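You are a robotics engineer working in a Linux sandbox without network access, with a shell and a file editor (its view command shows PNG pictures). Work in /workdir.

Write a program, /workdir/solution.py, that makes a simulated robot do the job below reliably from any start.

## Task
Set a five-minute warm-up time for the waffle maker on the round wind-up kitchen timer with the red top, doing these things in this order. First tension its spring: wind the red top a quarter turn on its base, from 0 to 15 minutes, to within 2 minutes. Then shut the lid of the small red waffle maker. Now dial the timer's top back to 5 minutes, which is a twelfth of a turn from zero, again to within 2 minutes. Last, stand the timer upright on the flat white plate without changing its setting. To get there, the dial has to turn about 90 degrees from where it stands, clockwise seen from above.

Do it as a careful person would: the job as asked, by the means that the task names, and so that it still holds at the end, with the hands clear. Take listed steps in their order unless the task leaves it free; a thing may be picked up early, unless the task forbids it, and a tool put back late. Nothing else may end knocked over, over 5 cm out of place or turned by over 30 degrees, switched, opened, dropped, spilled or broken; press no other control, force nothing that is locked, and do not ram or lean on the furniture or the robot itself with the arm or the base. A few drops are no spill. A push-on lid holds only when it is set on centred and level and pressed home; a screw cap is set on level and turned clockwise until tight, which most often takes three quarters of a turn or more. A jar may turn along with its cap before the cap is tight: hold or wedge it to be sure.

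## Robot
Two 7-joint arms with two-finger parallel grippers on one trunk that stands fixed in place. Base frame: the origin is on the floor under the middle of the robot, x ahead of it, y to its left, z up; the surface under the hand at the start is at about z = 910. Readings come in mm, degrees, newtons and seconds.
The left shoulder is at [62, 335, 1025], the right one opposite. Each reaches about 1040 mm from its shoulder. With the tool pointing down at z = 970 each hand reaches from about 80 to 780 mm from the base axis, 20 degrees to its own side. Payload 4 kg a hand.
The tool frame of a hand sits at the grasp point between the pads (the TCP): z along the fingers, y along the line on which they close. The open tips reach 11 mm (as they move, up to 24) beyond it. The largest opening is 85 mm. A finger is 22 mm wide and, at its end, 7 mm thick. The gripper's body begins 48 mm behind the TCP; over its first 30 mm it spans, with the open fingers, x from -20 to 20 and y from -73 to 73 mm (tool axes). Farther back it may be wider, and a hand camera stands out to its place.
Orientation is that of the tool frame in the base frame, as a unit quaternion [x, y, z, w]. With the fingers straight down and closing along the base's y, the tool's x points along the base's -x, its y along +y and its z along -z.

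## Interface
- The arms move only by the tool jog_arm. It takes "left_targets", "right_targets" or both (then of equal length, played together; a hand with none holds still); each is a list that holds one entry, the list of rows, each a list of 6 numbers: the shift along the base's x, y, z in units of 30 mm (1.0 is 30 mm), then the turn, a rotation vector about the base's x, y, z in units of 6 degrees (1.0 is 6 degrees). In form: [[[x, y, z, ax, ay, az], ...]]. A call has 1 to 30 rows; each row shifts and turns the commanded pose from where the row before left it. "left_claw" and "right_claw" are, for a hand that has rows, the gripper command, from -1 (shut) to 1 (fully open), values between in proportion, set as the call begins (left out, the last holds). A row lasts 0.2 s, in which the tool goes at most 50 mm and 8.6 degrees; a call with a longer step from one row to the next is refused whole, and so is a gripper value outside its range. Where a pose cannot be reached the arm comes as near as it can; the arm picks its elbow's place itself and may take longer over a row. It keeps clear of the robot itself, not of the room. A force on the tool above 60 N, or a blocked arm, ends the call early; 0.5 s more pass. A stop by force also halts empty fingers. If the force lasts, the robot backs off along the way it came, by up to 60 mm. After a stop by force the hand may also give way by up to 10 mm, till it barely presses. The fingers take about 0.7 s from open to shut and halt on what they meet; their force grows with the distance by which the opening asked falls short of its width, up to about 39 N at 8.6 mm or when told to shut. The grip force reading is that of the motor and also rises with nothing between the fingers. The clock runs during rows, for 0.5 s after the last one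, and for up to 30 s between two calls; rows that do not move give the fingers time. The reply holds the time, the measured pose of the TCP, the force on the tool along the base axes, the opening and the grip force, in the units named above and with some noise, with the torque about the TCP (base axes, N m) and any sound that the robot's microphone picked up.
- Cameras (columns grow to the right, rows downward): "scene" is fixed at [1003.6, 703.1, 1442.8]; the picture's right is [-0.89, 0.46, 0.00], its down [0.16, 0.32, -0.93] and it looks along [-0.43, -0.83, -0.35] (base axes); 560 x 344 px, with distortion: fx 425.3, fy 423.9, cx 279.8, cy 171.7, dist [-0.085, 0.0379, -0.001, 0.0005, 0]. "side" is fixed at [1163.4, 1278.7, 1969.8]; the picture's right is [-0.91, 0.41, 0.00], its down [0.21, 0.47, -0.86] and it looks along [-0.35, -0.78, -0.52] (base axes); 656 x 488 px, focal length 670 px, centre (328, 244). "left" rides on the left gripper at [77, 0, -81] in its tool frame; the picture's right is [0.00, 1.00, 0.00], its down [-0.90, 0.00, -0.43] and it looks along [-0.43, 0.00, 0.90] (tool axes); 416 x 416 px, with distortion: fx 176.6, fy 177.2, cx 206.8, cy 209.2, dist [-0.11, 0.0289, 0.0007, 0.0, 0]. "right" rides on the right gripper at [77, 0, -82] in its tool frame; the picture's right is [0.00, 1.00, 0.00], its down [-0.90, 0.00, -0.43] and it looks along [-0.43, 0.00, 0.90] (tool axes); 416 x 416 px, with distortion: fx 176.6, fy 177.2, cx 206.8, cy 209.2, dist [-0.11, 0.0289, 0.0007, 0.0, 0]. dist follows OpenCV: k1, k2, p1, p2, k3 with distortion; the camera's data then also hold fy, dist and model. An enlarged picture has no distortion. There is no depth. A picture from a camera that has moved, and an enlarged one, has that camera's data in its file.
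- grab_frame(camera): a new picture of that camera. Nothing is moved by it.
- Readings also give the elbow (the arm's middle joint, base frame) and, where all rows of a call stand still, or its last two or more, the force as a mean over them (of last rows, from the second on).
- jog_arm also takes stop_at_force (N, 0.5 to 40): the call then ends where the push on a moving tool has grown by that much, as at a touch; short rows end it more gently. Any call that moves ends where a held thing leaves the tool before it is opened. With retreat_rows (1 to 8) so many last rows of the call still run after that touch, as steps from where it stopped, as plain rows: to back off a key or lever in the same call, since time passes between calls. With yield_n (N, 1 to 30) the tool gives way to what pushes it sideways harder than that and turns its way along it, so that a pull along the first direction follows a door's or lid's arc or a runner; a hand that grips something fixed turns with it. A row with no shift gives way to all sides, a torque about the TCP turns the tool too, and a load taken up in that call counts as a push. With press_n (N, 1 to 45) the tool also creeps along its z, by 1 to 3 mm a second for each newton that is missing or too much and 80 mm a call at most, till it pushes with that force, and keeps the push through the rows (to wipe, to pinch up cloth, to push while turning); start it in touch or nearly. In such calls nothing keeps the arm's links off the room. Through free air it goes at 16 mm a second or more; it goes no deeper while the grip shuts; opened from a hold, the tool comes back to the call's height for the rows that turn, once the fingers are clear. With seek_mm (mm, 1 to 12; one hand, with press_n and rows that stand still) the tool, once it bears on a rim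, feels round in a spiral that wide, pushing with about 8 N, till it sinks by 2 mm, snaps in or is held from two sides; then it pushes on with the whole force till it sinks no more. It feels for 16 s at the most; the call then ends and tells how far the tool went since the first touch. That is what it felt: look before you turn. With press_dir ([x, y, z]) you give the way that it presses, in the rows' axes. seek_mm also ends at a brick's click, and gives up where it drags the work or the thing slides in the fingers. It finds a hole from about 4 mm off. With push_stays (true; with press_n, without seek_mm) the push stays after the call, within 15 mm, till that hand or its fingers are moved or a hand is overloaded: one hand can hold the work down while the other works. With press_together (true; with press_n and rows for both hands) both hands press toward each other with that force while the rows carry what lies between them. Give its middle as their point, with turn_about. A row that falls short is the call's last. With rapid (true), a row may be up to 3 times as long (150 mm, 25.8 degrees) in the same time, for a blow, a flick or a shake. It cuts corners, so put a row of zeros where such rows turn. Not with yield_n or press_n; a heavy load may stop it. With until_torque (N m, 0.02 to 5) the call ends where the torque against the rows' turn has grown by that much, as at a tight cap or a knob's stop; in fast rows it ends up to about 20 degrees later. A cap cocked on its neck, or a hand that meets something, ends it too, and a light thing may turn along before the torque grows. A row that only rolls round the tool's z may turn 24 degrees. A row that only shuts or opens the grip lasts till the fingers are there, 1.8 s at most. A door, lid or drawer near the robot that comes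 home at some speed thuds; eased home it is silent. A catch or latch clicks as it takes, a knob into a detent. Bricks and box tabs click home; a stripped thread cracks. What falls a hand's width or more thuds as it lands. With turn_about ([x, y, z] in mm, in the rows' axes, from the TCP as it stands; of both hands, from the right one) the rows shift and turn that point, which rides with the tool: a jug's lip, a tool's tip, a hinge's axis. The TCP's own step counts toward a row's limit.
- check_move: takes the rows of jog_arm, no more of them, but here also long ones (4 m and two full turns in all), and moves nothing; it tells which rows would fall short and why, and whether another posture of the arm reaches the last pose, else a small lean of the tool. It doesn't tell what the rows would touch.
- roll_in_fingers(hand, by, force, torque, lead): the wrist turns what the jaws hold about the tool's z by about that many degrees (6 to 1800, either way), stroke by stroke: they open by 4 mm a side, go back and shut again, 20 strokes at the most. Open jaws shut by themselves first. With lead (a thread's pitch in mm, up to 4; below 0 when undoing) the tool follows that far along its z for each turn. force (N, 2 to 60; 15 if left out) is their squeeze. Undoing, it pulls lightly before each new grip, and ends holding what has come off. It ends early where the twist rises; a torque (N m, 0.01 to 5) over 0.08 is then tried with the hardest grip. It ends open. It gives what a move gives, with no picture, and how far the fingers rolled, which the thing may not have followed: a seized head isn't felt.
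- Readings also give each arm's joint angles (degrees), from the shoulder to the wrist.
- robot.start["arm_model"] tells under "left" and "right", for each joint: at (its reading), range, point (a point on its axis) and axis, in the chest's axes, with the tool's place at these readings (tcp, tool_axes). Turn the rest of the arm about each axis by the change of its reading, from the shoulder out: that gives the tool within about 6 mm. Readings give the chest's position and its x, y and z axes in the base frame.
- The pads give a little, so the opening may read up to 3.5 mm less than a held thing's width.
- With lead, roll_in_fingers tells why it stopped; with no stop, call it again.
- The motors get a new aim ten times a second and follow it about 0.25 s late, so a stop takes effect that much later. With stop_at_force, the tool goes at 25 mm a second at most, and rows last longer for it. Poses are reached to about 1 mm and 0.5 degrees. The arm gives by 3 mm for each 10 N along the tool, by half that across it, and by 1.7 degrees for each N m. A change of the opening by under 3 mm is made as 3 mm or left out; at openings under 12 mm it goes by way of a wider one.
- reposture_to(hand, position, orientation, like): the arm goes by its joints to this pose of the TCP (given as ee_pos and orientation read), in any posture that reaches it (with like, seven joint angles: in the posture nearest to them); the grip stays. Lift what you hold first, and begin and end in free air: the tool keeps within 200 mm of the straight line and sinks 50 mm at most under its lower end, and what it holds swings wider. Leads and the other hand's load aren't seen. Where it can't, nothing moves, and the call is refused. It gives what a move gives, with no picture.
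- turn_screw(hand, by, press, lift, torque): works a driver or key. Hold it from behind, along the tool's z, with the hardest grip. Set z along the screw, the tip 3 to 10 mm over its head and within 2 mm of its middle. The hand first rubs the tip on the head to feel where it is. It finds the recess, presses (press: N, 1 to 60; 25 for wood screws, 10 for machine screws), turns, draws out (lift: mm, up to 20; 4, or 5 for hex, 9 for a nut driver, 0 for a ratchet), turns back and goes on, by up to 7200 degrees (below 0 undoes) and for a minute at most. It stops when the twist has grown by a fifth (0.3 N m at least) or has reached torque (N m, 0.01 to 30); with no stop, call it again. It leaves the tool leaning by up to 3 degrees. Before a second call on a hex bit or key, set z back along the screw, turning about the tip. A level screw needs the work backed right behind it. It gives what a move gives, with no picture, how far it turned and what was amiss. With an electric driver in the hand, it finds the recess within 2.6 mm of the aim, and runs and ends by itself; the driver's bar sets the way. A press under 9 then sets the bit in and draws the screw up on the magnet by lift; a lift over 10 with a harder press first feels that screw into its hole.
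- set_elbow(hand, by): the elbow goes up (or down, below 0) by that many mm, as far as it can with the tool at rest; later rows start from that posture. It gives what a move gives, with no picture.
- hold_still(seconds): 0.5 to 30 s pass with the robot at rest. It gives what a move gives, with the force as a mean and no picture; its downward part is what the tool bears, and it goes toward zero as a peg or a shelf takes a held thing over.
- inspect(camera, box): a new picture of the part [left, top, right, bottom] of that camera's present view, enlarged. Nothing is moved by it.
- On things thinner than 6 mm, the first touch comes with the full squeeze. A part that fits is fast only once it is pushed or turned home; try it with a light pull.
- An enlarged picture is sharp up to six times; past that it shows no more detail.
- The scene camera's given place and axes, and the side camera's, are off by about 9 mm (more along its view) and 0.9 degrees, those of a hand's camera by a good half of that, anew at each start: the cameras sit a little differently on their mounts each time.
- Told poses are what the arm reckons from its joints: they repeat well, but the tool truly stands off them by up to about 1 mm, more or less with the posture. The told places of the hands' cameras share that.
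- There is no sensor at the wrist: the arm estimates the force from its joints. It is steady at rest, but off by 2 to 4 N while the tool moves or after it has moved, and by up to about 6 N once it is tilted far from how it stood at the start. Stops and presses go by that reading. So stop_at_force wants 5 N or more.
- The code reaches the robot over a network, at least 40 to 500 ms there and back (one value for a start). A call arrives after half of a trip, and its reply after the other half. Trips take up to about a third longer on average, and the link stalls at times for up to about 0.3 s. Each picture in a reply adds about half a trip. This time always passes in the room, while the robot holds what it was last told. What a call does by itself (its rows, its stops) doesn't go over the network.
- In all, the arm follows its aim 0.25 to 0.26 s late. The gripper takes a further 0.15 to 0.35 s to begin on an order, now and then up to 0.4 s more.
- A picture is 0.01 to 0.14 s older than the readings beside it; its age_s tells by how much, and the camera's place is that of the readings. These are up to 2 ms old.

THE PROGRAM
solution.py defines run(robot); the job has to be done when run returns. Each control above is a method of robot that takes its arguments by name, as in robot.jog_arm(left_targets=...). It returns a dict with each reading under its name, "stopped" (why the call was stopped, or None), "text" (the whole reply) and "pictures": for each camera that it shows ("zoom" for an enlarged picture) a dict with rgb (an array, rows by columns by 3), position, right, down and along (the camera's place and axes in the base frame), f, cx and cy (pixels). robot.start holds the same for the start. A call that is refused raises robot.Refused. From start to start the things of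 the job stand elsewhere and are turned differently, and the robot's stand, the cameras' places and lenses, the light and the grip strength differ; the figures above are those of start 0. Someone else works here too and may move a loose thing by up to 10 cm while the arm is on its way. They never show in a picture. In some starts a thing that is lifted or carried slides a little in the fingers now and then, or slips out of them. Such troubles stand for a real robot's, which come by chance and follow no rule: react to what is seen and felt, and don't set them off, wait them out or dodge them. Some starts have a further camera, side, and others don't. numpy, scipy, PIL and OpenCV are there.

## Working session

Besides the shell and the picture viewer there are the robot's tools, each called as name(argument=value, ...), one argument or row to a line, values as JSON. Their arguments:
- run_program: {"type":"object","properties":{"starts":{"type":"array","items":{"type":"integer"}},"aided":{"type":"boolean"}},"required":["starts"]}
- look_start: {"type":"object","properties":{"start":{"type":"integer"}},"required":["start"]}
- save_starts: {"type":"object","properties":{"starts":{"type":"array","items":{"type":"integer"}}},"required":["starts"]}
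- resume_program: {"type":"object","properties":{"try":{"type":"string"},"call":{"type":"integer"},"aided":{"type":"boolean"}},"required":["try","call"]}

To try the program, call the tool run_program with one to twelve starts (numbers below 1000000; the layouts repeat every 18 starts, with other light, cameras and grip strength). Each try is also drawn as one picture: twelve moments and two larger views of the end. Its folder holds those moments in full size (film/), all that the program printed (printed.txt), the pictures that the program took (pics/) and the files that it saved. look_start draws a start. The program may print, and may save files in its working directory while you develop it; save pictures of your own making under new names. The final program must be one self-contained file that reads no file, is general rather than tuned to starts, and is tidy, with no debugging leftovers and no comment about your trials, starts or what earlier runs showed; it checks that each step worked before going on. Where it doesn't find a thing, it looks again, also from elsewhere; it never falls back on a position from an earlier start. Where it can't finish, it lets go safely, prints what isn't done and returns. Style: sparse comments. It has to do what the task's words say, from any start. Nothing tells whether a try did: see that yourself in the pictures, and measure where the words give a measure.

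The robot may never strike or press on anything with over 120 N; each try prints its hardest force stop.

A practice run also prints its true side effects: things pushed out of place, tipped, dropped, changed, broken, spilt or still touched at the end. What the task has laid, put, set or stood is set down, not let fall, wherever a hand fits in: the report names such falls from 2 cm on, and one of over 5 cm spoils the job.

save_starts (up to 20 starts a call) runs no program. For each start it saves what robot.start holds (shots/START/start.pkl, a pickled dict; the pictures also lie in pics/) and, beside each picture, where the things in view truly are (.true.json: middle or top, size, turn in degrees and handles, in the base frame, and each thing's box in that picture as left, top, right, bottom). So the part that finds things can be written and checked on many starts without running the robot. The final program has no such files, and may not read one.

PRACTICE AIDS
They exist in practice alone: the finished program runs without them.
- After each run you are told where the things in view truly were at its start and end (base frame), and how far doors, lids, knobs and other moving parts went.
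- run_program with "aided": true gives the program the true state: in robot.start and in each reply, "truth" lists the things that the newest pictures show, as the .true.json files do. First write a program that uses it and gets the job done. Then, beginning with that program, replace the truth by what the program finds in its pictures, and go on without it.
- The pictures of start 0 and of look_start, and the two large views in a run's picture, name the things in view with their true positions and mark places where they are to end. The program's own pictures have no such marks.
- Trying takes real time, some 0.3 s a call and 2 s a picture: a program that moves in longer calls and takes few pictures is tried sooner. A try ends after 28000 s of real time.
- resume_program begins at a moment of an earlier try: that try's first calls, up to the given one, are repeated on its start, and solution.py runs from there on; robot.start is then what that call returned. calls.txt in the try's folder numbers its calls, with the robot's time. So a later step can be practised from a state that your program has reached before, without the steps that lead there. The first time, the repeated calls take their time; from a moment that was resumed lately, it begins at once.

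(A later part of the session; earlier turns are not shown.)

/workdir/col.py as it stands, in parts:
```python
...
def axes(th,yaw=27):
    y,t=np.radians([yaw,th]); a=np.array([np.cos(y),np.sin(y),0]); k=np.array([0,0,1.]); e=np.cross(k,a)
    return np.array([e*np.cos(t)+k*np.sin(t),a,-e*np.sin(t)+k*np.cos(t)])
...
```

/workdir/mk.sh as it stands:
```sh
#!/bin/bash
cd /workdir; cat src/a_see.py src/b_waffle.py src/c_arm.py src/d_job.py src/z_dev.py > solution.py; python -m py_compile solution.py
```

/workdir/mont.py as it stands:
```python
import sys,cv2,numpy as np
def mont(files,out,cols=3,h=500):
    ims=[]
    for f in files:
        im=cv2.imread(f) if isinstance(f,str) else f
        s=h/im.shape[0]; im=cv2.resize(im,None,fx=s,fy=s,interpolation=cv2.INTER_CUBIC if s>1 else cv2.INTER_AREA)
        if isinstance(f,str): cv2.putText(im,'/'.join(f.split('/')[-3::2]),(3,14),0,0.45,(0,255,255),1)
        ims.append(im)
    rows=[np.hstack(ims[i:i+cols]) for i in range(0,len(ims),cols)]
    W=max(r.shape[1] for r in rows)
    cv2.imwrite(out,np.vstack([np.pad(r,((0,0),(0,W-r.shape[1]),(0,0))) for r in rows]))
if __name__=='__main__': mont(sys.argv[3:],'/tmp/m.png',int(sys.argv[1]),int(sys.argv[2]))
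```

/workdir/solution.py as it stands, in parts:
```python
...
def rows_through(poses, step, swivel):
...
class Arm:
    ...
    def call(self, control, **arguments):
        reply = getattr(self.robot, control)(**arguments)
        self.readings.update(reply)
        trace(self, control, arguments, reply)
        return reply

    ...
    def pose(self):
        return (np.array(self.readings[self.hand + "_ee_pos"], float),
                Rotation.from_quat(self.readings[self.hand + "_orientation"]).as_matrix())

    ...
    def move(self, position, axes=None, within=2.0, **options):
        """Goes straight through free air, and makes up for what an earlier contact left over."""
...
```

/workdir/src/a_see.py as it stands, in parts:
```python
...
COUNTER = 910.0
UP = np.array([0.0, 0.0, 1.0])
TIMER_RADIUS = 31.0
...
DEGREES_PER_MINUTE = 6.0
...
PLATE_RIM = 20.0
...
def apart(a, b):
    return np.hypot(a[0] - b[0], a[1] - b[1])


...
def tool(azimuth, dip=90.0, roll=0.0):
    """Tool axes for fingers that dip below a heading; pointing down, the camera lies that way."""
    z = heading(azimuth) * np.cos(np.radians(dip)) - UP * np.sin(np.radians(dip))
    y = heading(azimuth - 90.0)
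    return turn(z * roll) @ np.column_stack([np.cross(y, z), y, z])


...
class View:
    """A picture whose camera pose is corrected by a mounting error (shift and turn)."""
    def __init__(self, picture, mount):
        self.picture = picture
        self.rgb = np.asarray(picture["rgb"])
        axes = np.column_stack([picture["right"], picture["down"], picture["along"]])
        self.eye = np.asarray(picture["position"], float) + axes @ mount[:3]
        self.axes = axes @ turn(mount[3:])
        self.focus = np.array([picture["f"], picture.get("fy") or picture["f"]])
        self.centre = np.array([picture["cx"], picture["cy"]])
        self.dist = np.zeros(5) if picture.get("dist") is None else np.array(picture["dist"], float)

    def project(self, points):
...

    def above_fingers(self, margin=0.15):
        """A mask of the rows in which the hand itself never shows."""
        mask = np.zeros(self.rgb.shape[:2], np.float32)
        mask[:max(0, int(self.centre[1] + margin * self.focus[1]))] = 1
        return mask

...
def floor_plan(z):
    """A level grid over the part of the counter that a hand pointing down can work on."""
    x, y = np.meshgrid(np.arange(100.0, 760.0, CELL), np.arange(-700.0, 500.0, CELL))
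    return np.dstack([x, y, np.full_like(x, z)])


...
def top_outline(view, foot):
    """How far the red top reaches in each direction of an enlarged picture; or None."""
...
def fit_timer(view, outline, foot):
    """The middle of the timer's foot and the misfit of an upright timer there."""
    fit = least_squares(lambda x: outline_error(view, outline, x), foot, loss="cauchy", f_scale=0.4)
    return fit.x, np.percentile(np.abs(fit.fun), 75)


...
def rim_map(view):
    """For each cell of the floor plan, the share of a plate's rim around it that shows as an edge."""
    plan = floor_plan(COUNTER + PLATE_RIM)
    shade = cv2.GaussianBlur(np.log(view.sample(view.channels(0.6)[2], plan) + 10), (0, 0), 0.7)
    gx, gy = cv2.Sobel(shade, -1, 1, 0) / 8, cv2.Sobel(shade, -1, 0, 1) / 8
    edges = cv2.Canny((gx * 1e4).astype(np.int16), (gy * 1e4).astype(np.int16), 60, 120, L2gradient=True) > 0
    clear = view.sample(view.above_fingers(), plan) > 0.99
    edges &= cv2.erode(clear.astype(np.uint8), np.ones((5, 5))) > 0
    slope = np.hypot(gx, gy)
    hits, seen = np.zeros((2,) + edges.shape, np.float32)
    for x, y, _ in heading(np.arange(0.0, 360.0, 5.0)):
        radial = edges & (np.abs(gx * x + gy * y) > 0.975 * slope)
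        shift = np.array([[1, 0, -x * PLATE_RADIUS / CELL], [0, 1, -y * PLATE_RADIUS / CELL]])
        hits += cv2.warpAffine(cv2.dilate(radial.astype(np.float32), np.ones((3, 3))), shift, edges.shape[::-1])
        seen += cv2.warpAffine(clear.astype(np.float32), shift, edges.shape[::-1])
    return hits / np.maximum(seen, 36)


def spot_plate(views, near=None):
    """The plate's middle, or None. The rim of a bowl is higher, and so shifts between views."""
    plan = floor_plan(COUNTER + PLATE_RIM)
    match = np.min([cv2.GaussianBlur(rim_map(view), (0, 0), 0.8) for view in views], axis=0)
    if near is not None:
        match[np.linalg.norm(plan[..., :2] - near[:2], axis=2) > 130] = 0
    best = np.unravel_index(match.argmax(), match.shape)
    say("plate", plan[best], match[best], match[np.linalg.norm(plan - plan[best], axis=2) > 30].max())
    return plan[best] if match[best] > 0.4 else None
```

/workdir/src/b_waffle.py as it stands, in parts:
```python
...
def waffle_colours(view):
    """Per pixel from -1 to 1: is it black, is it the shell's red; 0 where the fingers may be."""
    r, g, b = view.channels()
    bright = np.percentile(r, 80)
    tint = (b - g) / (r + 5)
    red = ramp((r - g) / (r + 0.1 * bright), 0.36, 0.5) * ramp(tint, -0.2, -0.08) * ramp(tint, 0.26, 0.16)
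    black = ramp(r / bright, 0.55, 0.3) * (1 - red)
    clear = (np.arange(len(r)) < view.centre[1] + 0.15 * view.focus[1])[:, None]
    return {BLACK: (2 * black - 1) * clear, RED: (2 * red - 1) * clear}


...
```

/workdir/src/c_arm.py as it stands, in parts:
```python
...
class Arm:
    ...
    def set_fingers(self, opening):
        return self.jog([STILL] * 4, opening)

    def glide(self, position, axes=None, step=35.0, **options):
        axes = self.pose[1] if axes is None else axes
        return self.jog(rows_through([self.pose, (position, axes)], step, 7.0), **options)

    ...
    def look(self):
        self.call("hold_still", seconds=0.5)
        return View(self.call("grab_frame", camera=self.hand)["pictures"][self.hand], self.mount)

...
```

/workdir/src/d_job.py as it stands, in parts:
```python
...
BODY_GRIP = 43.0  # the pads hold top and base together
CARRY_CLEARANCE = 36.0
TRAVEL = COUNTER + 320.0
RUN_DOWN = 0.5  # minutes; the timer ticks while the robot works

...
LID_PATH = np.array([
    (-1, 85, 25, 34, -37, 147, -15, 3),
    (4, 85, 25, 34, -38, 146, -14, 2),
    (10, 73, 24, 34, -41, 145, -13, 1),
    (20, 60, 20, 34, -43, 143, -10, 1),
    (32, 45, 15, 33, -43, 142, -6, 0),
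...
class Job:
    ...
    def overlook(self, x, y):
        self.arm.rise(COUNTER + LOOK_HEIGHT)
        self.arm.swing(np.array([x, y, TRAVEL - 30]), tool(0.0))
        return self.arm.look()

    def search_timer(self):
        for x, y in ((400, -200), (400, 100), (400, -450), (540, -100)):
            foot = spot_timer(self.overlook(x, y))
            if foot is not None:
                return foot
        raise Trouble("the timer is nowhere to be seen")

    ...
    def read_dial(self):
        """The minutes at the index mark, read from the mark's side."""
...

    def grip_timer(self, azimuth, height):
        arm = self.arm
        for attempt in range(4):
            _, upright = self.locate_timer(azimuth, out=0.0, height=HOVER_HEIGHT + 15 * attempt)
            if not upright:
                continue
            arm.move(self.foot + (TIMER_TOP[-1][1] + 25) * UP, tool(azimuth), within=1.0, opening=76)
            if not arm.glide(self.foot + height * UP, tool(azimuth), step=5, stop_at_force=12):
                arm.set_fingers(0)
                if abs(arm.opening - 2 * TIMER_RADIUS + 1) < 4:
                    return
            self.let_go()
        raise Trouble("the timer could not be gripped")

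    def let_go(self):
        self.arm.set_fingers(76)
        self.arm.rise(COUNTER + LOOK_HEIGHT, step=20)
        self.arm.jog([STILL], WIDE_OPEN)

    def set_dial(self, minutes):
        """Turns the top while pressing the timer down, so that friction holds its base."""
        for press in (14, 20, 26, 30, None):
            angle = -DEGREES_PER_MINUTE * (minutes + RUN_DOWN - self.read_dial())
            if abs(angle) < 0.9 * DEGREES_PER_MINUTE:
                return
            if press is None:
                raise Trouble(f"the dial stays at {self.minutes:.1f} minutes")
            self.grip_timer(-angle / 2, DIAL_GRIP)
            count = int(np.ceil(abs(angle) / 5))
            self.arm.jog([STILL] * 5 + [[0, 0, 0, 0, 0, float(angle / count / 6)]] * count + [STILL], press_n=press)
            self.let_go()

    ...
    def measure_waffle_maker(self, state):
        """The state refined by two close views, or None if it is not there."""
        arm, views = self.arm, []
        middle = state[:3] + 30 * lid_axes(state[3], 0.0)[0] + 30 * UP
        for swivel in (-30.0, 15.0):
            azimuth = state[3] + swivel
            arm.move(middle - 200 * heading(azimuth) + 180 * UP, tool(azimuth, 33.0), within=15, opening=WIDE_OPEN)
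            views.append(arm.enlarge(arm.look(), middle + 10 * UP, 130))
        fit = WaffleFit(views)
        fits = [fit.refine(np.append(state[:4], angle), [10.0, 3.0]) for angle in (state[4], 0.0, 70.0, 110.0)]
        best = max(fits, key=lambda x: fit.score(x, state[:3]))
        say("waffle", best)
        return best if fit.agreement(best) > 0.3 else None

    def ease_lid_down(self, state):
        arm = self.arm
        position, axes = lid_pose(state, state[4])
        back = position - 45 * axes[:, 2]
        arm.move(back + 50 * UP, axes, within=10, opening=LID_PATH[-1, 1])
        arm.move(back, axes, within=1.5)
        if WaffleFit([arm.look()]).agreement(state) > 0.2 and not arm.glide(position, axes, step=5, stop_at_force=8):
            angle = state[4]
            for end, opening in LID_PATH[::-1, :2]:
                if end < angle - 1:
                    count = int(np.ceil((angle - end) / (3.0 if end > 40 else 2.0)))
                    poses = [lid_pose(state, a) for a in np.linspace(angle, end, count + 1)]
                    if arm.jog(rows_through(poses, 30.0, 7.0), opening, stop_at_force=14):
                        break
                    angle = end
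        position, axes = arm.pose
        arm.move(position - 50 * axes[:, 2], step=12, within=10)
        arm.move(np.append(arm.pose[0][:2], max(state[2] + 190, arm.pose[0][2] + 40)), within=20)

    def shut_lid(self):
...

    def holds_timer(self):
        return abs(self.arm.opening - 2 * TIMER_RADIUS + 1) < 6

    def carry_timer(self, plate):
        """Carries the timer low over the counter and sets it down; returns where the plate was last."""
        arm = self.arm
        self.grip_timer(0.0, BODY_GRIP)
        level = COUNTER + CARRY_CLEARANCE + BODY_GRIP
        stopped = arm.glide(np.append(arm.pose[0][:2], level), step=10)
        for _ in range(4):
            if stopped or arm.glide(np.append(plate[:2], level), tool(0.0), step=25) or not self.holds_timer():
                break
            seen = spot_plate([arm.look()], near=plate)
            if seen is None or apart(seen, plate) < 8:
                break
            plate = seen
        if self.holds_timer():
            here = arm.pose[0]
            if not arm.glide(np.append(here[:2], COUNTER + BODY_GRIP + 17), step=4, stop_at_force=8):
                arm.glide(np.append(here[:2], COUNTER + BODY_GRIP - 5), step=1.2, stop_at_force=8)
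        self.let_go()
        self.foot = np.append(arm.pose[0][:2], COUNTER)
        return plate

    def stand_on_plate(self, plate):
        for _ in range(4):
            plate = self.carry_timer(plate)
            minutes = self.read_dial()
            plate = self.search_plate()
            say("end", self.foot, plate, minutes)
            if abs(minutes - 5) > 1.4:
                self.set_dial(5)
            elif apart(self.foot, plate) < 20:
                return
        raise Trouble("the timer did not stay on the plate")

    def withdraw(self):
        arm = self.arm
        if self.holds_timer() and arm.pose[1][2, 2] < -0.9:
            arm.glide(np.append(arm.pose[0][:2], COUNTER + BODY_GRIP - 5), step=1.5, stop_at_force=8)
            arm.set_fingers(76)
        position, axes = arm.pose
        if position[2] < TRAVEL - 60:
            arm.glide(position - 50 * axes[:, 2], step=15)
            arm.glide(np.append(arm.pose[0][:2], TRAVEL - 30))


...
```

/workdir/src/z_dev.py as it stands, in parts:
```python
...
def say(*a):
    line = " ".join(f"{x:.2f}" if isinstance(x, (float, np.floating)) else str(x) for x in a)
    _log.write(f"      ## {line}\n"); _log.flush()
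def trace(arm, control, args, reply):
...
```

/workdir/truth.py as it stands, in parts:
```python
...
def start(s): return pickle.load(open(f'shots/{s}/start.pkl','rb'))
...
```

```bash
cd /workdir && python - <<'EOF'
s=open('src/a_see.py').read()
s=s.replace('''    """For each cell of the floor plan, the share of a plate's rim around it that shows as an edge."""''','''    """For each cell of the floor plan, how sharply the edges around it form a plate's rim."""''')
s=s.replace('''    return hits / np.maximum(seen, 36)
''','''    share = hits / np.maximum(seen, 36)
    return cv2.GaussianBlur(share, (0, 0), 0.8) - cv2.GaussianBlur(share, (0, 0), 6)
''')
i=s.index('def spot_plate')
s=s[:i]+'''def spot_plate(views, near=None):
    """The plate's middle, or None. The rim of a bowl is higher, and so shifts between views."""
    plan = floor_plan(COUNTER + PLATE_RIM)
    match = np.min([rim_map(view) for view in views], axis=0)
    if near is not None:
        offset = np.linalg.norm(plan - near, axis=2)
        match = match * (offset < 130) + 0.05 * (offset < 6)
    best = np.unravel_index(match.argmax(), match.shape)
    say("plate", plan[best], match[best], match[np.linalg.norm(plan - plan[best], axis=2) > 30].max())
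    return plan[best] if match[best] > (0.27 if len(views) == 1 else 0.2) else None
'''
open('src/a_see.py','w').write(s)
s=open('src/b_waffle.py').read()
s=s.replace('''    clear = (np.arange(len(r)) < view.centre[1] + 0.15 * view.focus[1])[:, None]
''','''    clear = view.above_fingers()
''')
open('src/b_waffle.py','w').write(s)
s=open('src/a_see.py').read()
s=s.replace("def above_fingers(self, margin=0.15)","def above_fingers(self)").replace("margin * self.focus[1]","0.15 * self.focus[1]")
open('src/a_see.py','w').write(s)
s=open('src/d_job.py').read()
i=s.index('            angle = state[4]\n'); j=s.index('        position, axes = arm.pose\n        arm.move(position - 50')
s=s[:i]+'''            angle = state[4]
            for end in (end for end in LID_STOPS if end < state[4]):
                count = int(np.ceil((angle - end) / (3.0 if end > 40 else 1.5)))
                poses = [lid_pose(state, a) for a in np.linspace(angle, end, count + 1)]
                if arm.jog(rows_through(poses, 30.0, 7.0), np.interp(end, *LID_PATH.T[:2]), stop_at_force=14):
                    break
                angle = end
'''+s[j:]
s=s.replace('''], float)


def lid_pose''','''], float)
LID_STOPS = (45, 40, 35, 30, 26, 22, 18, 14, 10, 7, 4, -1)


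def lid_pose''')
open('src/d_job.py','w').write(s)
s=open('src/z_dev.py').read()
s=s.replace('''    heard =''','''    lid = [t.get("now") for t in reply.get("truth", []) if t["name"] == "waffle maker lid"]
    if lid and 0 <= lid[0] < 113 and r[h + "_ee_pos"][0] > 700: o["lid"] = lid[0]
    heard =''')
open('src/z_dev.py','w').write(s)
EOF
cat > src/x_lid.py <<'EOF'

def run(robot):
    job = Job(robot); arm = job.arm
    arm.mount = np.array([4.54, -1.92, 1.08, 0.14, 0.05, 0.07])
    Arm(robot, "left").move(np.array([250.0, 540.0, TRAVEL]), tool(220.0), within=30)
    jog = arm.jog
    def spy(rows, opening=None, **kw):
        out = jog(rows, opening, **kw)
        if kw.get("stop_at_force") == 14 and arm.pose[0][2] < 1070:
            v = View(robot.start["pictures"]["side"], np.zeros(6)); u, w = v.project(arm.pose[0]).astype(int).tolist()
            robot.inspect(camera="side", box=[u - 45, w - 35, u + 45, w + 55])
            arm.call("grab_frame", camera="right")
        return out
    arm.jog = spy
    job.shut_lid()
EOF
./mk.sh && cat src/x_lid.py >> solution.py
```

```text
(no output)
```

run_program(
  starts=[0],
  aided=true,
)

```text
start 0: the program ran to its end; ended at 81 s after 57 calls; force stops 0; side effects: none; picture: runs/007_start0/film.png
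truly, at the start (base frame, mm): dial middle [344.0, -145.0, 958.0], turned to 0.0 degrees (shut 0.0, open 355.0); waffle maker lid middle [951.0, -85.0, 1036.0], turned to 114.0 degrees (shut 0.0, open 114.0); kitchen timer middle [344.0, -145.0, 927.0], turned 117.0 degrees; side plate middle [347.0, 2.0, 920.0], turned -89.0 degrees; cereal bowl middle [565.0, 227.0, 962.0], turned -90.0 degrees; sweetener bottle cap middle [518.0, -165.0, 917.0], turned -90.0 degrees; blender button middle [575.0, -382.0, 969.0], slid to -0.0 (shut 0.0, open 3.0); teaspoon measure middle [595.0, -13.0, 935.0], turned 166.0 degrees; half teaspoon measure middle [620.0, 7.0, 933.0], turned 160.0 degrees; tablespoon measure middle [631.0, 35.0, 938.0], turned 173.0 degrees; cinnamon shaker flap middle [720.0, -35.0, 1073.0], turned to 88.0 degrees (shut 0.0, open 110.0); amber sweetener bottle middle [649.0, -57.0, 976.0], turned -90.0 degrees; cinnamon shaker cap middle [720.0, -36.0, 1047.0], turned -124.0 degrees; stick blender middle [575.0, -491.0, 940.0], turned -90.0 degrees; mixing beaker middle [735.0, 99.0, 1023.0], turned 84.0 degrees
truly, at the end (base frame, mm): dial middle [344.0, -145.0, 958.0], turned to 0.0 degrees (shut 0.0, open 355.0); waffle maker lid middle [906.0, 10.0, 1002.0], turned to -0.0 degrees (shut 0.0, open 114.0); kitchen timer middle [344.0, -145.0, 927.0], turned 117.0 degrees; side plate middle [347.0, 2.0, 920.0], turned -89.0 degrees; cinnamon shaker flap middle [720.0, -35.0, 1073.0], turned to 88.0 degrees (shut 0.0, open 110.0); cinnamon shaker cap middle [720.0, -36.0, 1047.0], turned -124.0 degrees; salt mill button middle [814.0, -293.0, 1121.0], slid to -0.0 (shut 0.0, open 3.0); pepper mill button middle [829.0, -243.0, 1121.0],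 slid to -0.0 (shut 0.0, open 3.0); amber sweetener bottle middle [649.0, -57.0, 976.0], turned -90.0 degrees; sweetener bottle cap middle [518.0, -165.0, 917.0], turned -90.0 degrees; blender button middle [575.0, -382.0, 969.0], slid to -0.0 (shut 0.0, open 3.0); berry cup middle [703.0, -205.0, 938.0], turned -90.0 degrees; cinnamon shaker middle [720.0, -36.0, 990.0], turned -124.0 degrees; salt mill middle [814.0, -293.0, 1016.0], turned -110.0 degrees; pepper mill middle [829.0, -243.0, 1016.0], turned -110.0 degrees; teaspoon measure middle [595.0, -13.0, 935.0], turned 166.0 degrees
truly, parts that move: dial turns from 0 (shut) to 355 (open) degrees: 0 at the start, 0 to 0 on the way, 0 at the end; waffle maker lid turns from 0 (shut) to 114 (open) degrees: 114 at the start, -0 to 114 on the way, -0 at the end; blender button slides from 0 (shut) to 3 (open) mm: -0 at the start, -0 to -0 on the way, -0 at the end; cinnamon shaker flap turns from 0 (shut) to 110 (open) degrees: 88 at the start, 88 to 88 on the way, 88 at the end; pepper mill button slides from 0 (shut) to 3 (open) mm: -0 at the start, -0 to -0 on the way, -0 at the end; salt mill button slides from 0 (shut) to 3 (open) mm: -0 at the start, -0 to -0 on the way, -0 at the end; waffle maker dial turns from 0 (shut) to 90 (open) degrees: 0 at the start, 0 to 0 on the way, 0 at the end; mint box lid turns from 0 (shut) to 100 (open) degrees: -0 at the start, -0 to -0 on the way, -0 at the end
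```

```bash
cd /workdir && grep -E "lid|##" runs/007_start0/trace.txt | sed "s/right_//; s/'stop_at_force': 14, //; s/\(claw': ...[0-9]\)[0-9]*/\1/" | cut -c1-170; cd runs/007_start0/pics; ls *.png | tr '\n' ' '
```

```text
      ## search [934.15 -46.99 982.3   24.26 112.44]
      ## agreement [0.9  0.74 0.57 0.81]
      ## waffle [931.13 -47.94 985.07  26.68 114.03]
      ## agreement [0.92 0.73 0.92 0.92]
      ## agreement [0.44 0.83]
49.0 jog 24 {'claw': -0.2, 'lid': 45.3} p[879.2, 21.0, 1105.9] F[0.5, 1.8, -3.5] w30.4 q[3, 57, -48, 44, 35, 32, 44]  
50.4 jog 4 {'claw': -0.1, 'lid': 40.2} p[877.0, 27.8, 1098.1] F[0.0, 1.2, -4.2] w36.4 q[3, 58, -50, 42, 34, 34, 48]  
51.8 jog 4 {'claw': -0.0, 'lid': 35.5} p[875.7, 33.9, 1090.6] F[1.4, 1.3, -4.3] w41.6 q[4, 60, -52, 41, 34, 35, 52]  
53.2 jog 4 {'claw': 0.11, 'lid': 30.6} p[875.4, 39.2, 1081.8] F[0.2, -0.7, -2.6] w47.6 q[4, 61, -54, 38, 33, 37, 57]  
54.5 jog 3 {'claw': 0.23, 'lid': 26.3} p[874.9, 43.4, 1074.7] F[-0.8, 0.7, -2.7] w52.8 q[4, 63, -55, 37, 33, 38, 60]  
55.7 jog 3 {'claw': 0.35, 'lid': 22.1} p[874.8, 47.0, 1066.6] F[0.4, -0.4, -3.3] w58.0 q[4, 64, -56, 36, 32, 40, 63]  
57.3 jog 3 {'claw': 0.47, 'lid': 17.8} p[875.2, 49.7, 1058.1] F[-1.9, -0.1, -4.7] w63.2 q[4, 66, -58, 34, 32, 41, 65]  
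58.8 jog 3 {'claw': 0.59, 'lid': 13.3} p[876.2, 53.4, 1049.0] F[-1.1, 1.3, -4.3] w68.4 q[5, 67, -59, 32, 31, 42, 68]  
60.5 jog 3 {'claw': 0.71, 'lid': 8.3} p[877.4, 56.5, 1039.8] F[-1.1, 0.8, -4.6] w74.0 q[5, 69, -60, 31, 30, 43, 70]  
61.8 jog 2 {'claw': 0.85, 'lid': 4.7} p[879.5, 57.5, 1032.4] F[-2.0, 1.3, -4.2] w79.2 q[5, 70, -60, 29, 30, 43, 70]  
63.2 jog 2 {'claw': 1.0, 'lid': 1.3} p[883.1, 58.6, 1024.9] F[-0.9, 1.4, -4.6] w85.2 q[6, 71, -61, 27, 29, 44, 71]  
65.1 jog 4 {'claw': 1.0, 'lid': -0.0} p[882.5, 58.9, 1012.9] F[-0.3, 0.5, -3.9] w85.2 q[5, 71, -60, 30, 29, 42, 69]  
67.1 jog 5 {'lid': -0.0} p[856.7, 27.0, 1040.7] F[0.3, -0.9, -3.6] w85.2 q[-2, 65, -60, 42, 28, 39, 66]  
68.7 jog 4 {'lid': -0.0} p[856.5, 27.3, 1174.3] F[0.8, 0.3, -2.5] w85.2 q[10, 63, -59, 9, 26, 65, 70]  
72.3 jog 12 {'claw': 1.0, 'lid': -0.0} p[717.9, -10.2, 1195.4] F[0.2, 1.5, -2.7] w85.2 q[60, 32, 38, 66, 19, 41, -48]  
76.2 jog 7 {'claw': 1.0, 'lid': -0.0} p[768.5, -154.3, 1194.9] F[1.6, 1.2, -3.1] w85.2 q[-24, 37, -50, 66, -3, 38, 37]  
      ## waffle [929.07 -48.53 987.35  23.77  -0.84]
      ## agreement [0.58 0.74 0.74 0.72]
000_left.png 000_right.png 000_scene.png 000_side.png 005_right.png 009_right.png 013_right.png 014_zoom.png 018_right.png 019_zoom.png 024_right.png 034_zoom.png 035_right.png 037_zoom.png 038_right.png 040_zoom.png 041_right.png 044_zoom.png 045_right.png 047_zoom.png 048_right.png 050_zoom.png 051_right.png 053_zoom.png 054_right.png 061_right.png 062_zoom.png 066_right.png 067_zoom.png 
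```

```bash
cd /workdir/runs/007_start0/pics && python - <<'EOF'
import sys; sys.path.insert(0,'/workdir')
from mont import mont
import cv2,numpy as np
g=lambda im:(255*(im/255.)**0.6).astype(np.uint8)
z=[g(cv2.imread(f'{n:03d}_zoom.png')) for n in(34,44,50,53)]
r=[g(cv2.imread(f'{n:03d}_right.png')[140:340,110:310]) for n in(35,45,51,54)]
mont(z+r,'/tmp/m.png',4,400)
EOF
```

```text
(no output)
```

View /tmp/m.png

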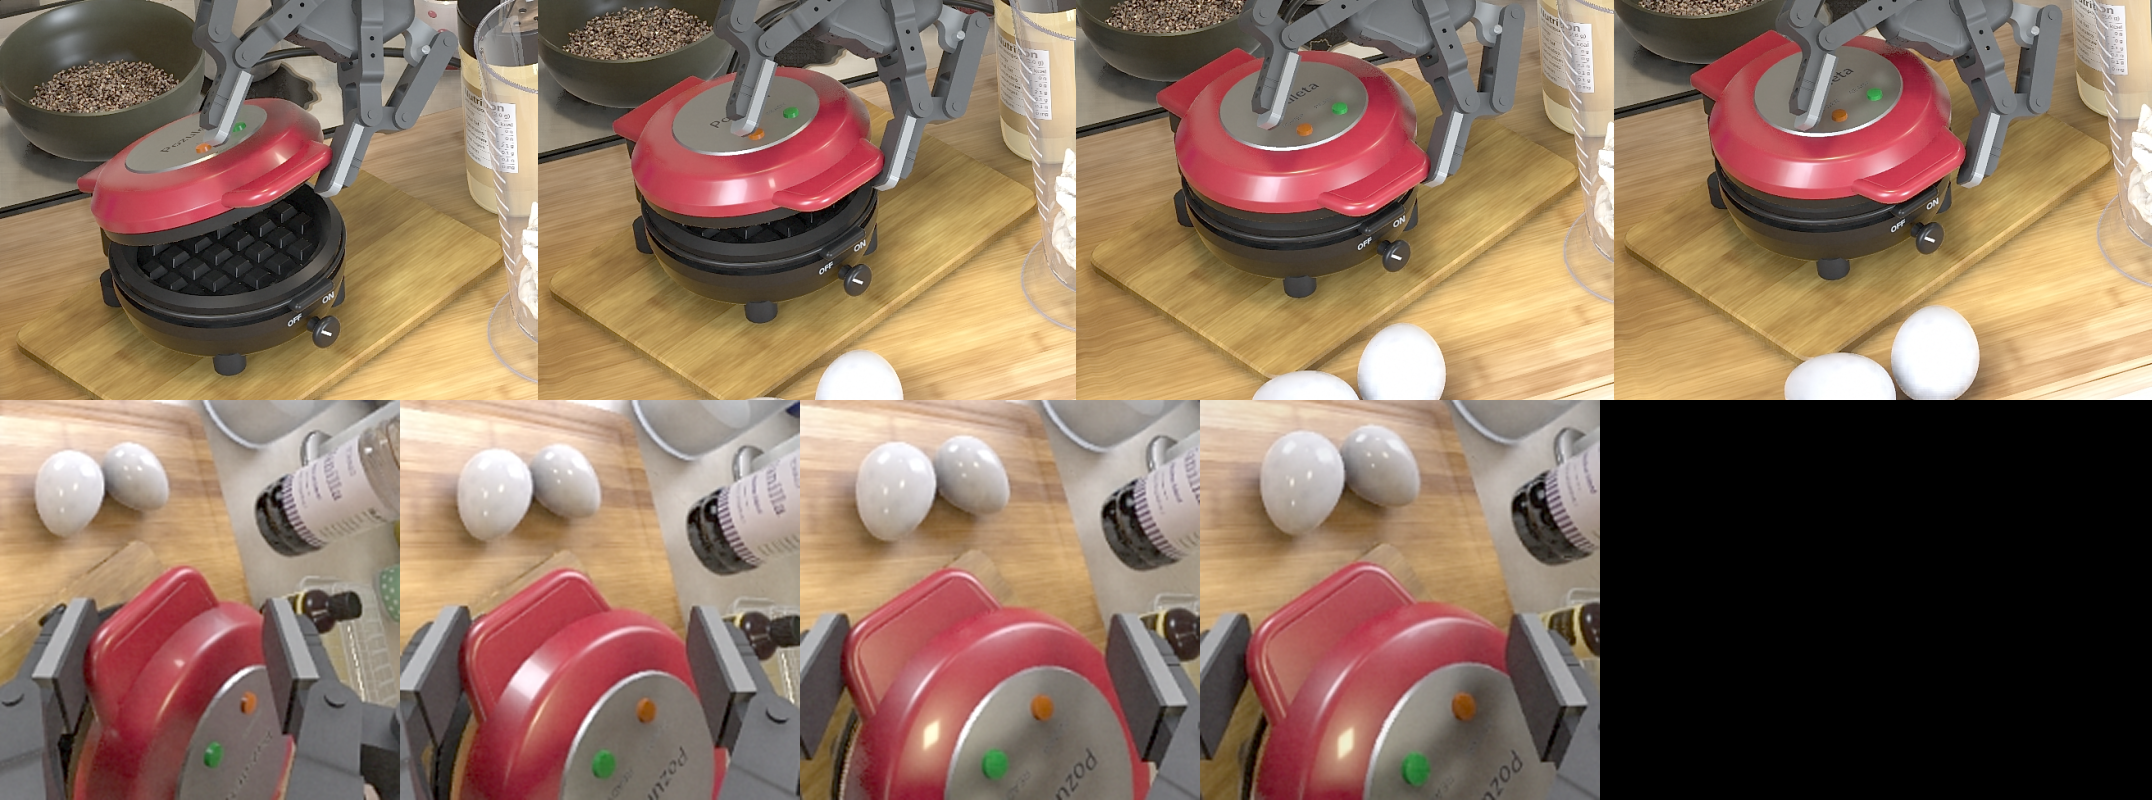

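```bash
cd /workdir && python - <<'EOF'
s=open('src/d_job.py').read()
def sub(a,b):
    global s
    assert s.count(a)==1,(a,s.count(a)); s=s.replace(a,b)
sub('''    (-1, 85, 25, 34, -37, 147, -15, 3),
    (4, 85, 25, 34, -38, 146, -14, 2),
    (10, 73, 24, 34, -41, 145, -13, 1),
    (20, 60, 20, 34, -43, 143, -10, 1),''','''    (-1, 85, 25, 34, -37, 145.5, -15, 3),
    (4, 85, 25, 34, -38, 144.5, -14, 2),
    (10, 73, 24, 34, -41, 143.5, -13, 1),
    (20, 60, 20, 34, -43, 142, -10, 1),''')
sub("RUN_DOWN = 0.5 ","RUN_DOWN = 0.9 ")
sub("np.array([x, y, TRAVEL - 30])","np.array([x, y, COUNTER + 240])")
sub("(540, -100)","(520, -150)")
sub('''            if not arm.glide(self.foot + height * UP, tool(azimuth), step=5, stop_at_force=12):
                arm.set_fingers(0)
                if abs(arm.opening - 2 * TIMER_RADIUS + 1) < 4:
                    return
''','''            blocked = arm.glide(self.foot + height * UP, tool(azimuth), step=5, stop_at_force=12)
            seen = None if blocked else self.timer_at_hand(arm.look(), height)
            if seen is not None and apart(seen, self.foot) < 4:
                arm.set_fingers(0)
                if self.holds_timer():
                    return
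''')
sub('''    def grip_timer(''','''    def timer_at_hand(self, wide, height):
        """The foot of the timer between the fingers, or None."""
        expected = self.arm.pose[0] - height * UP
        outline = top_outline(wide, expected)
        if outline is None:
            return None
        foot, misfit = fit_timer(wide, outline, expected)
        say("at hand", foot - expected, misfit)
        return foot

    def holds_timer(self):
        return abs(self.arm.opening - 2 * TIMER_RADIUS + 1) < 5

    def grip_timer(''')
sub('''    def holds_timer(self):
        return abs(self.arm.opening - 2 * TIMER_RADIUS + 1) < 6

''','')
sub("for attempt in range(4):\n            _, upright","for attempt in range(5):\n            _, upright")
sub("HOVER_HEIGHT + 15 * attempt","HOVER_HEIGHT + 8 * attempt")
sub('''            angle = -DEGREES_PER_MINUTE * (minutes + RUN_DOWN - self.read_dial())
            if abs(angle) < 0.9 * DEGREES_PER_MINUTE:
                return
''','''            if -0.3 < self.read_dial() - minutes < 1.4:
                return
            angle = -DEGREES_PER_MINUTE * (minutes + RUN_DOWN - self.minutes)
''')
sub("for swivel in (-30.0, 15.0):","for swivel in (15.0, -30.0):")
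sub("        arm.move(np.append(arm.pose[0][:2], max(state[2] + 190, arm.pose[0][2] + 40)), within=20)\n","        arm.glide(arm.pose[0] + 70 * UP)\n")
i=s.index('    def carry_timer'); j=s.index('    def stand_on_plate')
s=s[:i]+'''    def haul(self, target, azimuth=0.0):
        """Carries the timer low over the counter; tells whether it arrived in the hand."""
        arm = self.arm
        level = COUNTER + CARRY_CLEARANCE + BODY_GRIP
        stopped = (arm.glide(np.append(arm.pose[0][:2], level), step=10)
                   or arm.glide(np.append(target[:2], level), tool(azimuth), step=25))
        return not stopped and self.holds_timer()

    def lower_timer(self):
        arm = self.arm
        for clearance, step in ((17, 4.0), (-5, 1.2)):
            if arm.glide(np.append(arm.pose[0][:2], COUNTER + BODY_GRIP + clearance), step=step, stop_at_force=8):
                return

    def plate_under_hand(self, plate):
        wide = self.arm.look()
        self.timer_at_hand(wide, BODY_GRIP)
        return spot_plate([wide], near=plate)

    def carry_timer(self, plate):
        """Sets the timer down where the plate is seen under it, or else back where it stood."""
        self.grip_timer(0.0, BODY_GRIP)
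        for azimuth in (0.0, 0.0, 30.0, -30.0, 0.0):
            if not self.haul(plate, azimuth):
                break
            seen = self.plate_under_hand(plate)
            if seen is not None and apart(seen, plate) < 8:
                self.lower_timer()
                seen = self.plate_under_hand(plate)
                if seen is not None and apart(seen, plate) < 12:
                    break
            plate = plate if seen is None else seen
        else:
            if self.haul(self.foot):
                self.lower_timer()
        self.let_go()
        self.foot = np.append(self.arm.pose[0][:2], COUNTER)

'''+s[j:]
sub("plate = self.carry_timer(plate)","self.carry_timer(plate)")
sub('''            arm.glide(np.append(arm.pose[0][:2], COUNTER + BODY_GRIP - 5), step=1.5, stop_at_force=8)
''','''            self.lower_timer()
''')
sub('''        if position[2] < TRAVEL - 60:
            arm.glide(position - 50 * axes[:, 2], step=15)
            arm.glide(np.append(arm.pose[0][:2], TRAVEL - 30))''','''        if position[2] < COUNTER + 230:
            arm.glide(position - 50 * axes[:, 2], step=15)
            arm.glide(np.append(arm.pose[0][:2], COUNTER + 280))''')
open('src/d_job.py','w').write(s)
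EOF
cat > tr.sh <<'EOF'
#!/bin/bash
# compact view of a trace: notes, stops, sounds
for d in "$@"; do echo "== $d"; grep -E "##|stopped|heard|lid'" $d/trace.txt | sed -E "s/right_//; s/ +/ /g; s/'stop_at_force': [0-9]+,? ?//; s/'claw': [-0-9.]+,? ?//; s/q\[[^]]*\]//" | cut -c1-${W:-150}; done
EOF
chmod +x tr.sh; ./mk.sh
```

```text
(no output)
```

run_program(
  starts=[0,3,15,1],
  aided=true,
)

```text
start 0: the program ran to its end; ended at 207 s after 142 calls; force stops 0; side effects: none; picture: runs/008_start0/film.png
truly, at the start (base frame, mm): dial middle [344.0, -145.0, 958.0], turned to 0.0 degrees (shut 0.0, open 355.0); waffle maker lid middle [951.0, -85.0, 1036.0], turned to 114.0 degrees (shut 0.0, open 114.0); kitchen timer middle [344.0, -145.0, 927.0], turned 117.0 degrees; side plate middle [347.0, 2.0, 920.0], turned -89.0 degrees; cereal bowl middle [565.0, 227.0, 962.0], turned -90.0 degrees; sweetener bottle cap middle [518.0, -165.0, 917.0], turned -90.0 degrees; blender button middle [575.0, -382.0, 969.0], slid to -0.0 (shut 0.0, open 3.0); teaspoon measure middle [595.0, -13.0, 935.0], turned 166.0 degrees; half teaspoon measure middle [620.0, 7.0, 933.0], turned 160.0 degrees; tablespoon measure middle [631.0, 35.0, 938.0], turned 173.0 degrees; cinnamon shaker flap middle [720.0, -35.0, 1073.0], turned to 88.0 degrees (shut 0.0, open 110.0); amber sweetener bottle middle [649.0, -57.0, 976.0], turned -90.0 degrees; cinnamon shaker cap middle [720.0, -36.0, 1047.0], turned -124.0 degrees; stick blender middle [575.0, -491.0, 940.0], turned -90.0 degrees; mixing beaker middle [735.0, 99.0, 1023.0], turned 84.0 degrees
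truly, at the end (base frame, mm): dial middle [349.0, 2.0, 964.0], turned to 30.7 degrees (shut 0.0, open 355.0); waffle maker lid middle [906.0, 10.0, 1002.0], turned to -0.0 degrees (shut 0.0, open 114.0); kitchen timer middle [349.0, 2.0, 933.0], turned 115.0 degrees; side plate middle [347.0, 2.0, 920.0], turned -89.0 degrees; sweetener bottle cap middle [518.0, -165.0, 917.0], turned -90.0 degrees; teaspoon measure middle [595.0, -13.0, 935.0], turned 166.0 degrees; amber sweetener bottle middle [649.0, -57.0, 976.0], turned -90.0 degrees; half teaspoon measure middle [620.0, 7.0, 933.0], turned 160.0 degrees; cinnamon shaker flap middle [720.0, -35.0, 1073.0], turned to 88.0 degrees (shut 0.0, open 110.0); cinnamon shaker cap middle [720.0, -36.0, 1047.0], turned -124.0 degrees; tablespoon measure middle [631.0, 35.0, 938.0], turned 173.0 degrees; cinnamon shaker middle [720.0, -36.0, 990.0], turned -124.0 degrees; blender button middle [575.0, -382.0, 969.0], slid to -0.0 (shut 0.0, open 3.0); berry cup middle [703.0, -205.0, 938.0], turned -90.0 degrees; cutlery drawer middle [446.0, 15.0, 758.0], slid to 0.0 (shut 0.0, open 360.0); cereal bowl middle [565.0, 227.0, 962.0], turned -90.0 degrees
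truly, parts that move: dial turns from 0 (shut) to 355 (open) degrees: 0 at the start, 0 to 94 on the way, 30.7 at the end; waffle maker lid turns from 0 (shut) to 114 (open) degrees: 114 at the start, -0 to 114 on the way, -0 at the end; blender button slides from 0 (shut) to 3 (open) mm: -0 at the start, -0 to -0 on the way, -0 at the end; cinnamon shaker flap turns from 0 (shut) to 110 (open) degrees: 88 at the start, 88 to 88 on the way, 88 at the end; cutlery drawer slides from 0 (shut) to 360 (open) mm: 0 at the start, 0 to 0 on the way, 0 at the end; left gadget drawer slides from 0 (shut) to 360 (open) mm: 0 at the start, 0 to 0 on the way, 0 at the end; pepper mill button slides from 0 (shut) to 3 (open) mm: -0 at the start, -0 to -0 on the way, -0 at the end; salt mill button slides from 0 (shut) to 3 (open) mm: -0 at the start, -0 to -0 on the way, -0 at the end
Done: the lid is shut and the timer stands on the plate at 5.3 minutes.

start 3: the program ran to its end; ended at 337 s after 158 calls; force stops 0; side effects: none; picture: runs/008_start3/film.png
truly, at the start (base frame, mm): dial middle [424.0, -306.0, 958.0], turned to 0.0 degrees (shut 0.0, open 355.0); waffle maker lid middle [951.0, -35.0, 1036.0], turned to 114.0 degrees (shut 0.0, open 114.0); kitchen timer middle [424.0, -306.0, 927.0], turned -94.0 degrees; side plate middle [349.0, 19.0, 920.0], turned 28.0 degrees; cereal bowl middle [565.0, 277.0, 962.0], turned -90.0 degrees; sweetener bottle cap middle [518.0, -115.0, 917.0], turned -90.0 degrees; blender button middle [575.0, -332.0, 969.0], slid to -0.0 (shut 0.0, open 3.0); teaspoon measure middle [595.0, 37.0, 935.0], turned 166.0 degrees; half teaspoon measure middle [620.0, 57.0, 933.0], turned 160.0 degrees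; cinnamon shaker flap middle [720.0, 15.0, 1073.0], turned to 88.0 degrees (shut 0.0, open 110.0); tablespoon measure middle [631.0, 85.0, 938.0], turned 173.0 degrees; stick blender middle [575.0, -441.0, 940.0], turned -90.0 degrees; amber sweetener bottle middle [649.0, -7.0, 976.0], turned -90.0 degrees; cinnamon shaker cap middle [721.0, 14.0, 1047.0], turned -124.0 degrees; mixing beaker middle [735.0, 149.0, 1023.0], turned 84.0 degrees
truly, at the end (base frame, mm): dial middle [349.0, 21.0, 964.0], turned to 27.2 degrees (shut 0.0, open 355.0); waffle maker lid middle [906.0, 60.0, 1002.0], turned to -0.0 degrees (shut 0.0, open 114.0); kitchen timer middle [349.0, 21.0, 933.0], turned -96.0 degrees; side plate middle [349.0, 19.0, 920.0], turned 28.0 degrees; sweetener bottle cap middle [518.0, -115.0, 917.0], turned -90.0 degrees; amber sweetener bottle middle [649.0, -7.0, 976.0], turned -90.0 degrees; teaspoon measure middle [595.0, 37.0, 935.0], turned 166.0 degrees; blender button middle [575.0, -332.0, 969.0], slid to -0.0 (shut 0.0, open 3.0); cinnamon shaker flap middle [720.0, 15.0, 1073.0], turned to 88.0 degrees (shut 0.0, open 110.0); half teaspoon measure middle [620.0, 57.0, 933.0], turned 160.0 degrees; cinnamon shaker cap middle [721.0, 14.0, 1047.0], turned -124.0 degrees; berry cup middle [703.0, -155.0, 938.0], turned -90.0 degrees; tablespoon measure middle [631.0, 85.0, 938.0], turned 173.0 degrees; cinnamon shaker middle [721.0, 14.0, 990.0], turned -124.0 degrees; stick blender middle [575.0, -441.0, 940.0], turned -90.0 degrees; blender cord middle [695.0, -314.0, 931.0]
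truly, parts that move: dial turns from 0 (shut) to 355 (open) degrees: 0 at the start, 0 to 93 on the way, 27.2 at the end; waffle maker lid turns from 0 (shut) to 114 (open) degrees: 114 at the start, -0 to 114 on the way, -0 at the end; blender button slides from 0 (shut) to 3 (open) mm: -0 at the start, -0 to -0 on the way, -0 at the end; cinnamon shaker flap turns from 0 (shut) to 110 (open) degrees: 88 at the start, 88 to 88 on the way, 88 at the end; left gadget drawer slides from 0 (shut) to 360 (open) mm: 0 at the start, 0 to 0 on the way, 0 at the end; salt mill button slides from 0 (shut) to 3 (open) mm: -0 at the start, -0 to -0 on the way, -0 at the end; pepper mill button slides from 0 (shut) to 3 (open) mm: -0 at the start, -0 to -0 on the way, -0 at the end; waffle maker dial turns from 0 (shut) to 90 (open) degrees: 0 at the start, 0 to 0 on the way, 0 at the end
Done: the lid is shut and the timer stands on the plate at 4.8 minutes.

start 15: the program ran to its end; ended at 246 s after 142 calls; force stops 0; side effects: none; picture: runs/008_start15/film.png
truly, at the start (base frame, mm): dial middle [488.0, -312.0, 958.0], turned to 0.0 degrees (shut 0.0, open 355.0); waffle maker lid middle [951.0, -85.0, 1036.0], turned to 114.0 degrees (shut 0.0, open 114.0); kitchen timer middle [488.0, -312.0, 927.0], turned 151.0 degrees; side plate middle [364.0, -86.0, 920.0], turned 160.0 degrees; cereal bowl middle [564.0, 227.0, 962.0], turned -90.0 degrees; sweetener bottle cap middle [518.0, -165.0, 917.0], turned -90.0 degrees; teaspoon measure middle [595.0, -13.0, 935.0], turned 166.0 degrees; half teaspoon measure middle [620.0, 7.0, 933.0], turned 160.0 degrees; blender button middle [575.0, -382.0, 969.0], slid to -0.0 (shut 0.0,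 open 3.0); cinnamon shaker flap middle [720.0, -35.0, 1073.0], turned to 88.0 degrees (shut 0.0, open 110.0); tablespoon measure middle [631.0, 35.0, 938.0], turned 173.0 degrees; amber sweetener bottle middle [649.0, -56.0, 976.0], turned -90.0 degrees; cinnamon shaker cap middle [720.0, -36.0, 1047.0], turned -124.0 degrees; mixing beaker middle [735.0, 99.0, 1023.0], turned 84.0 degrees; stick blender middle [575.0, -491.0, 940.0], turned -90.0 degrees; cinnamon shaker middle [720.0, -36.0, 990.0], turned -124.0 degrees
truly, at the end (base frame, mm): dial middle [366.0, -83.0, 964.0], turned to 29.6 degrees (shut 0.0, open 355.0); waffle maker lid middle [907.0, 11.0, 1002.0], turned to -0.0 degrees (shut 0.0, open 114.0); kitchen timer middle [366.0, -83.0, 933.0], turned 151.0 degrees; side plate middle [364.0, -86.0, 920.0], turned 160.0 degrees; sweetener bottle cap middle [518.0, -165.0, 917.0], turned -90.0 degrees; teaspoon measure middle [595.0, -13.0, 935.0], turned 166.0 degrees; amber sweetener bottle middle [649.0, -56.0, 976.0], turned -90.0 degrees; half teaspoon measure middle [620.0, 7.0, 933.0], turned 160.0 degrees; cinnamon shaker flap middle [720.0, -35.0, 1073.0], turned to 88.0 degrees (shut 0.0, open 110.0); cinnamon shaker cap middle [720.0, -36.0, 1047.0], turned -124.0 degrees; tablespoon measure middle [631.0, 35.0, 938.0], turned 173.0 degrees; cinnamon shaker middle [720.0, -36.0, 990.0], turned -124.0 degrees; blender button middle [575.0, -382.0, 969.0], slid to -0.0 (shut 0.0, open 3.0); berry cup middle [703.0, -205.0, 938.0], turned -90.0 degrees; cutlery drawer middle [446.0, 15.0, 758.0], slid to 0.0 (shut 0.0, open 360.0); cereal bowl middle [564.0, 227.0, 962.0], turned -90.0 degrees
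truly, parts that move: dial turns from 0 (shut) to 355 (open) degrees: 0 at the start, 0 to 95.1 on the way, 29.6 at the end; waffle maker lid turns from 0 (shut) to 114 (open) degrees: 114 at the start, -0 to 114 on the way, -0 at the end; blender button slides from 0 (shut) to 3 (open) mm: -0 at the start, -0 to -0 on the way, -0 at the end; cinnamon shaker flap turns from 0 (shut) to 110 (open) degrees: 88 at the start, 88 to 88 on the way, 88 at the end; left gadget drawer slides from 0 (shut) to 360 (open) mm: 0 at the start, 0 to 0 on the way, 0 at the end; salt mill button slides from 0 (shut) to 3 (open) mm: -0 at the start, -0 to -0 on the way, -0 at the end; pepper mill button slides from 0 (shut) to 3 (open) mm: -0 at the start, -0 to -0 on the way, -0 at the end; waffle maker dial turns from 0 (shut) to 90 (open) degrees: 0 at the start, 0 to 0 on the way, 0 at the end
Done: the lid is shut and the timer stands on the plate at 5.1 minutes.

start 1: the program ran to its end; ended at 196 s after 143 calls; force stops 0; side effects: none; picture: runs/008_start1/film.png
truly, at the start (base frame, mm): dial middle [278.0, -292.0, 958.0], turned to 0.0 degrees (shut 0.0, open 355.0); waffle maker lid middle [901.0, -85.0, 1036.0], turned to 114.0 degrees (shut 0.0, open 114.0); kitchen timer middle [278.0, -292.0, 927.0], turned 112.0 degrees; side plate middle [294.0, 204.0, 920.0], turned -115.0 degrees; cereal bowl middle [514.0, 227.0, 962.0], turned -90.0 degrees; sweetener bottle cap middle [468.0, -165.0, 917.0], turned -90.0 degrees; cinnamon shaker flap middle [670.0, -35.0, 1073.0], turned to 88.0 degrees (shut 0.0, open 110.0); teaspoon measure middle [545.0, -13.0, 935.0], turned 166.0 degrees; half teaspoon measure middle [570.0, 7.0,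 933.0], turned 160.0 degrees; tablespoon measure middle [581.0, 35.0, 938.0], turned 173.0 degrees; cinnamon shaker cap middle [670.0, -36.0, 1047.0], turned -124.0 degrees; amber sweetener bottle middle [599.0, -56.0, 976.0], turned -90.0 degrees; mixing beaker middle [685.0, 99.0, 1023.0], turned 84.0 degrees; blender button middle [525.0, -382.0, 969.0], slid to -0.0 (shut 0.0, open 3.0); cream cheese slice middle [699.0, 98.0, 989.0]; cinnamon shaker middle [670.0, -36.0, 990.0], turned -124.0 degrees
truly, at the end (base frame, mm): dial middle [292.0, 204.0, 964.0], turned to 30.8 degrees (shut 0.0, open 355.0); waffle maker lid middle [855.0, 10.0, 1002.0], turned to -0.0 degrees (shut 0.0, open 114.0); kitchen timer middle [292.0, 204.0, 933.0], turned 112.0 degrees; side plate middle [294.0, 204.0, 920.0], turned -115.0 degrees; sweetener bottle cap middle [468.0, -165.0, 917.0], turned -90.0 degrees; amber sweetener bottle middle [599.0, -56.0, 976.0], turned -90.0 degrees; teaspoon measure middle [545.0, -13.0, 935.0], turned 166.0 degrees; cinnamon shaker flap middle [670.0, -35.0, 1073.0], turned to 88.0 degrees (shut 0.0, open 110.0); cinnamon shaker cap middle [670.0, -36.0, 1047.0], turned -124.0 degrees; half teaspoon measure middle [570.0, 7.0, 933.0], turned 160.0 degrees; tablespoon measure middle [581.0, 35.0, 938.0], turned 173.0 degrees; cinnamon shaker middle [670.0, -36.0, 990.0], turned -124.0 degrees; berry cup middle [653.0, -205.0, 938.0], turned -90.0 degrees; blender button middle [525.0, -382.0, 969.0], slid to -0.0 (shut 0.0, open 3.0); mixing beaker middle [685.0, 99.0, 1023.0], turned 84.0 degrees; cream cheese slice middle [699.0, 98.0, 989.0]
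truly, parts that move: dial turns from 0 (shut) to 355 (open) degrees: 0 at the start, 0 to 95.4 on the way, 30.8 at the end; waffle maker lid turns from 0 (shut) to 114 (open) degrees: 114 at the start, -0 to 114 on the way, -0 at the end; cinnamon shaker flap turns from 0 (shut) to 110 (open) degrees: 88 at the start, 88 to 88 on the way, 88 at the end; blender button slides from 0 (shut) to 3 (open) mm: -0 at the start, -0 to -0 on the way, -0 at the end; left gadget drawer slides from 0 (shut) to 360 (open) mm: 0 at the start, 0 to 0 on the way, 0 at the end; cutlery drawer slides from 0 (shut) to 360 (open) mm: 0 at the start, 0 to 0 on the way, 0 at the end; salt mill button slides from 0 (shut) to 3 (open) mm: -0 at the start, -0 to -0 on the way, -0 at the end; pepper mill button slides from 0 (shut) to 3 (open) mm: -0 at the start, -0 to -0 on the way, -0 at the end
Done: the lid is shut and the timer stands on the plate at 5.2 minutes.
```

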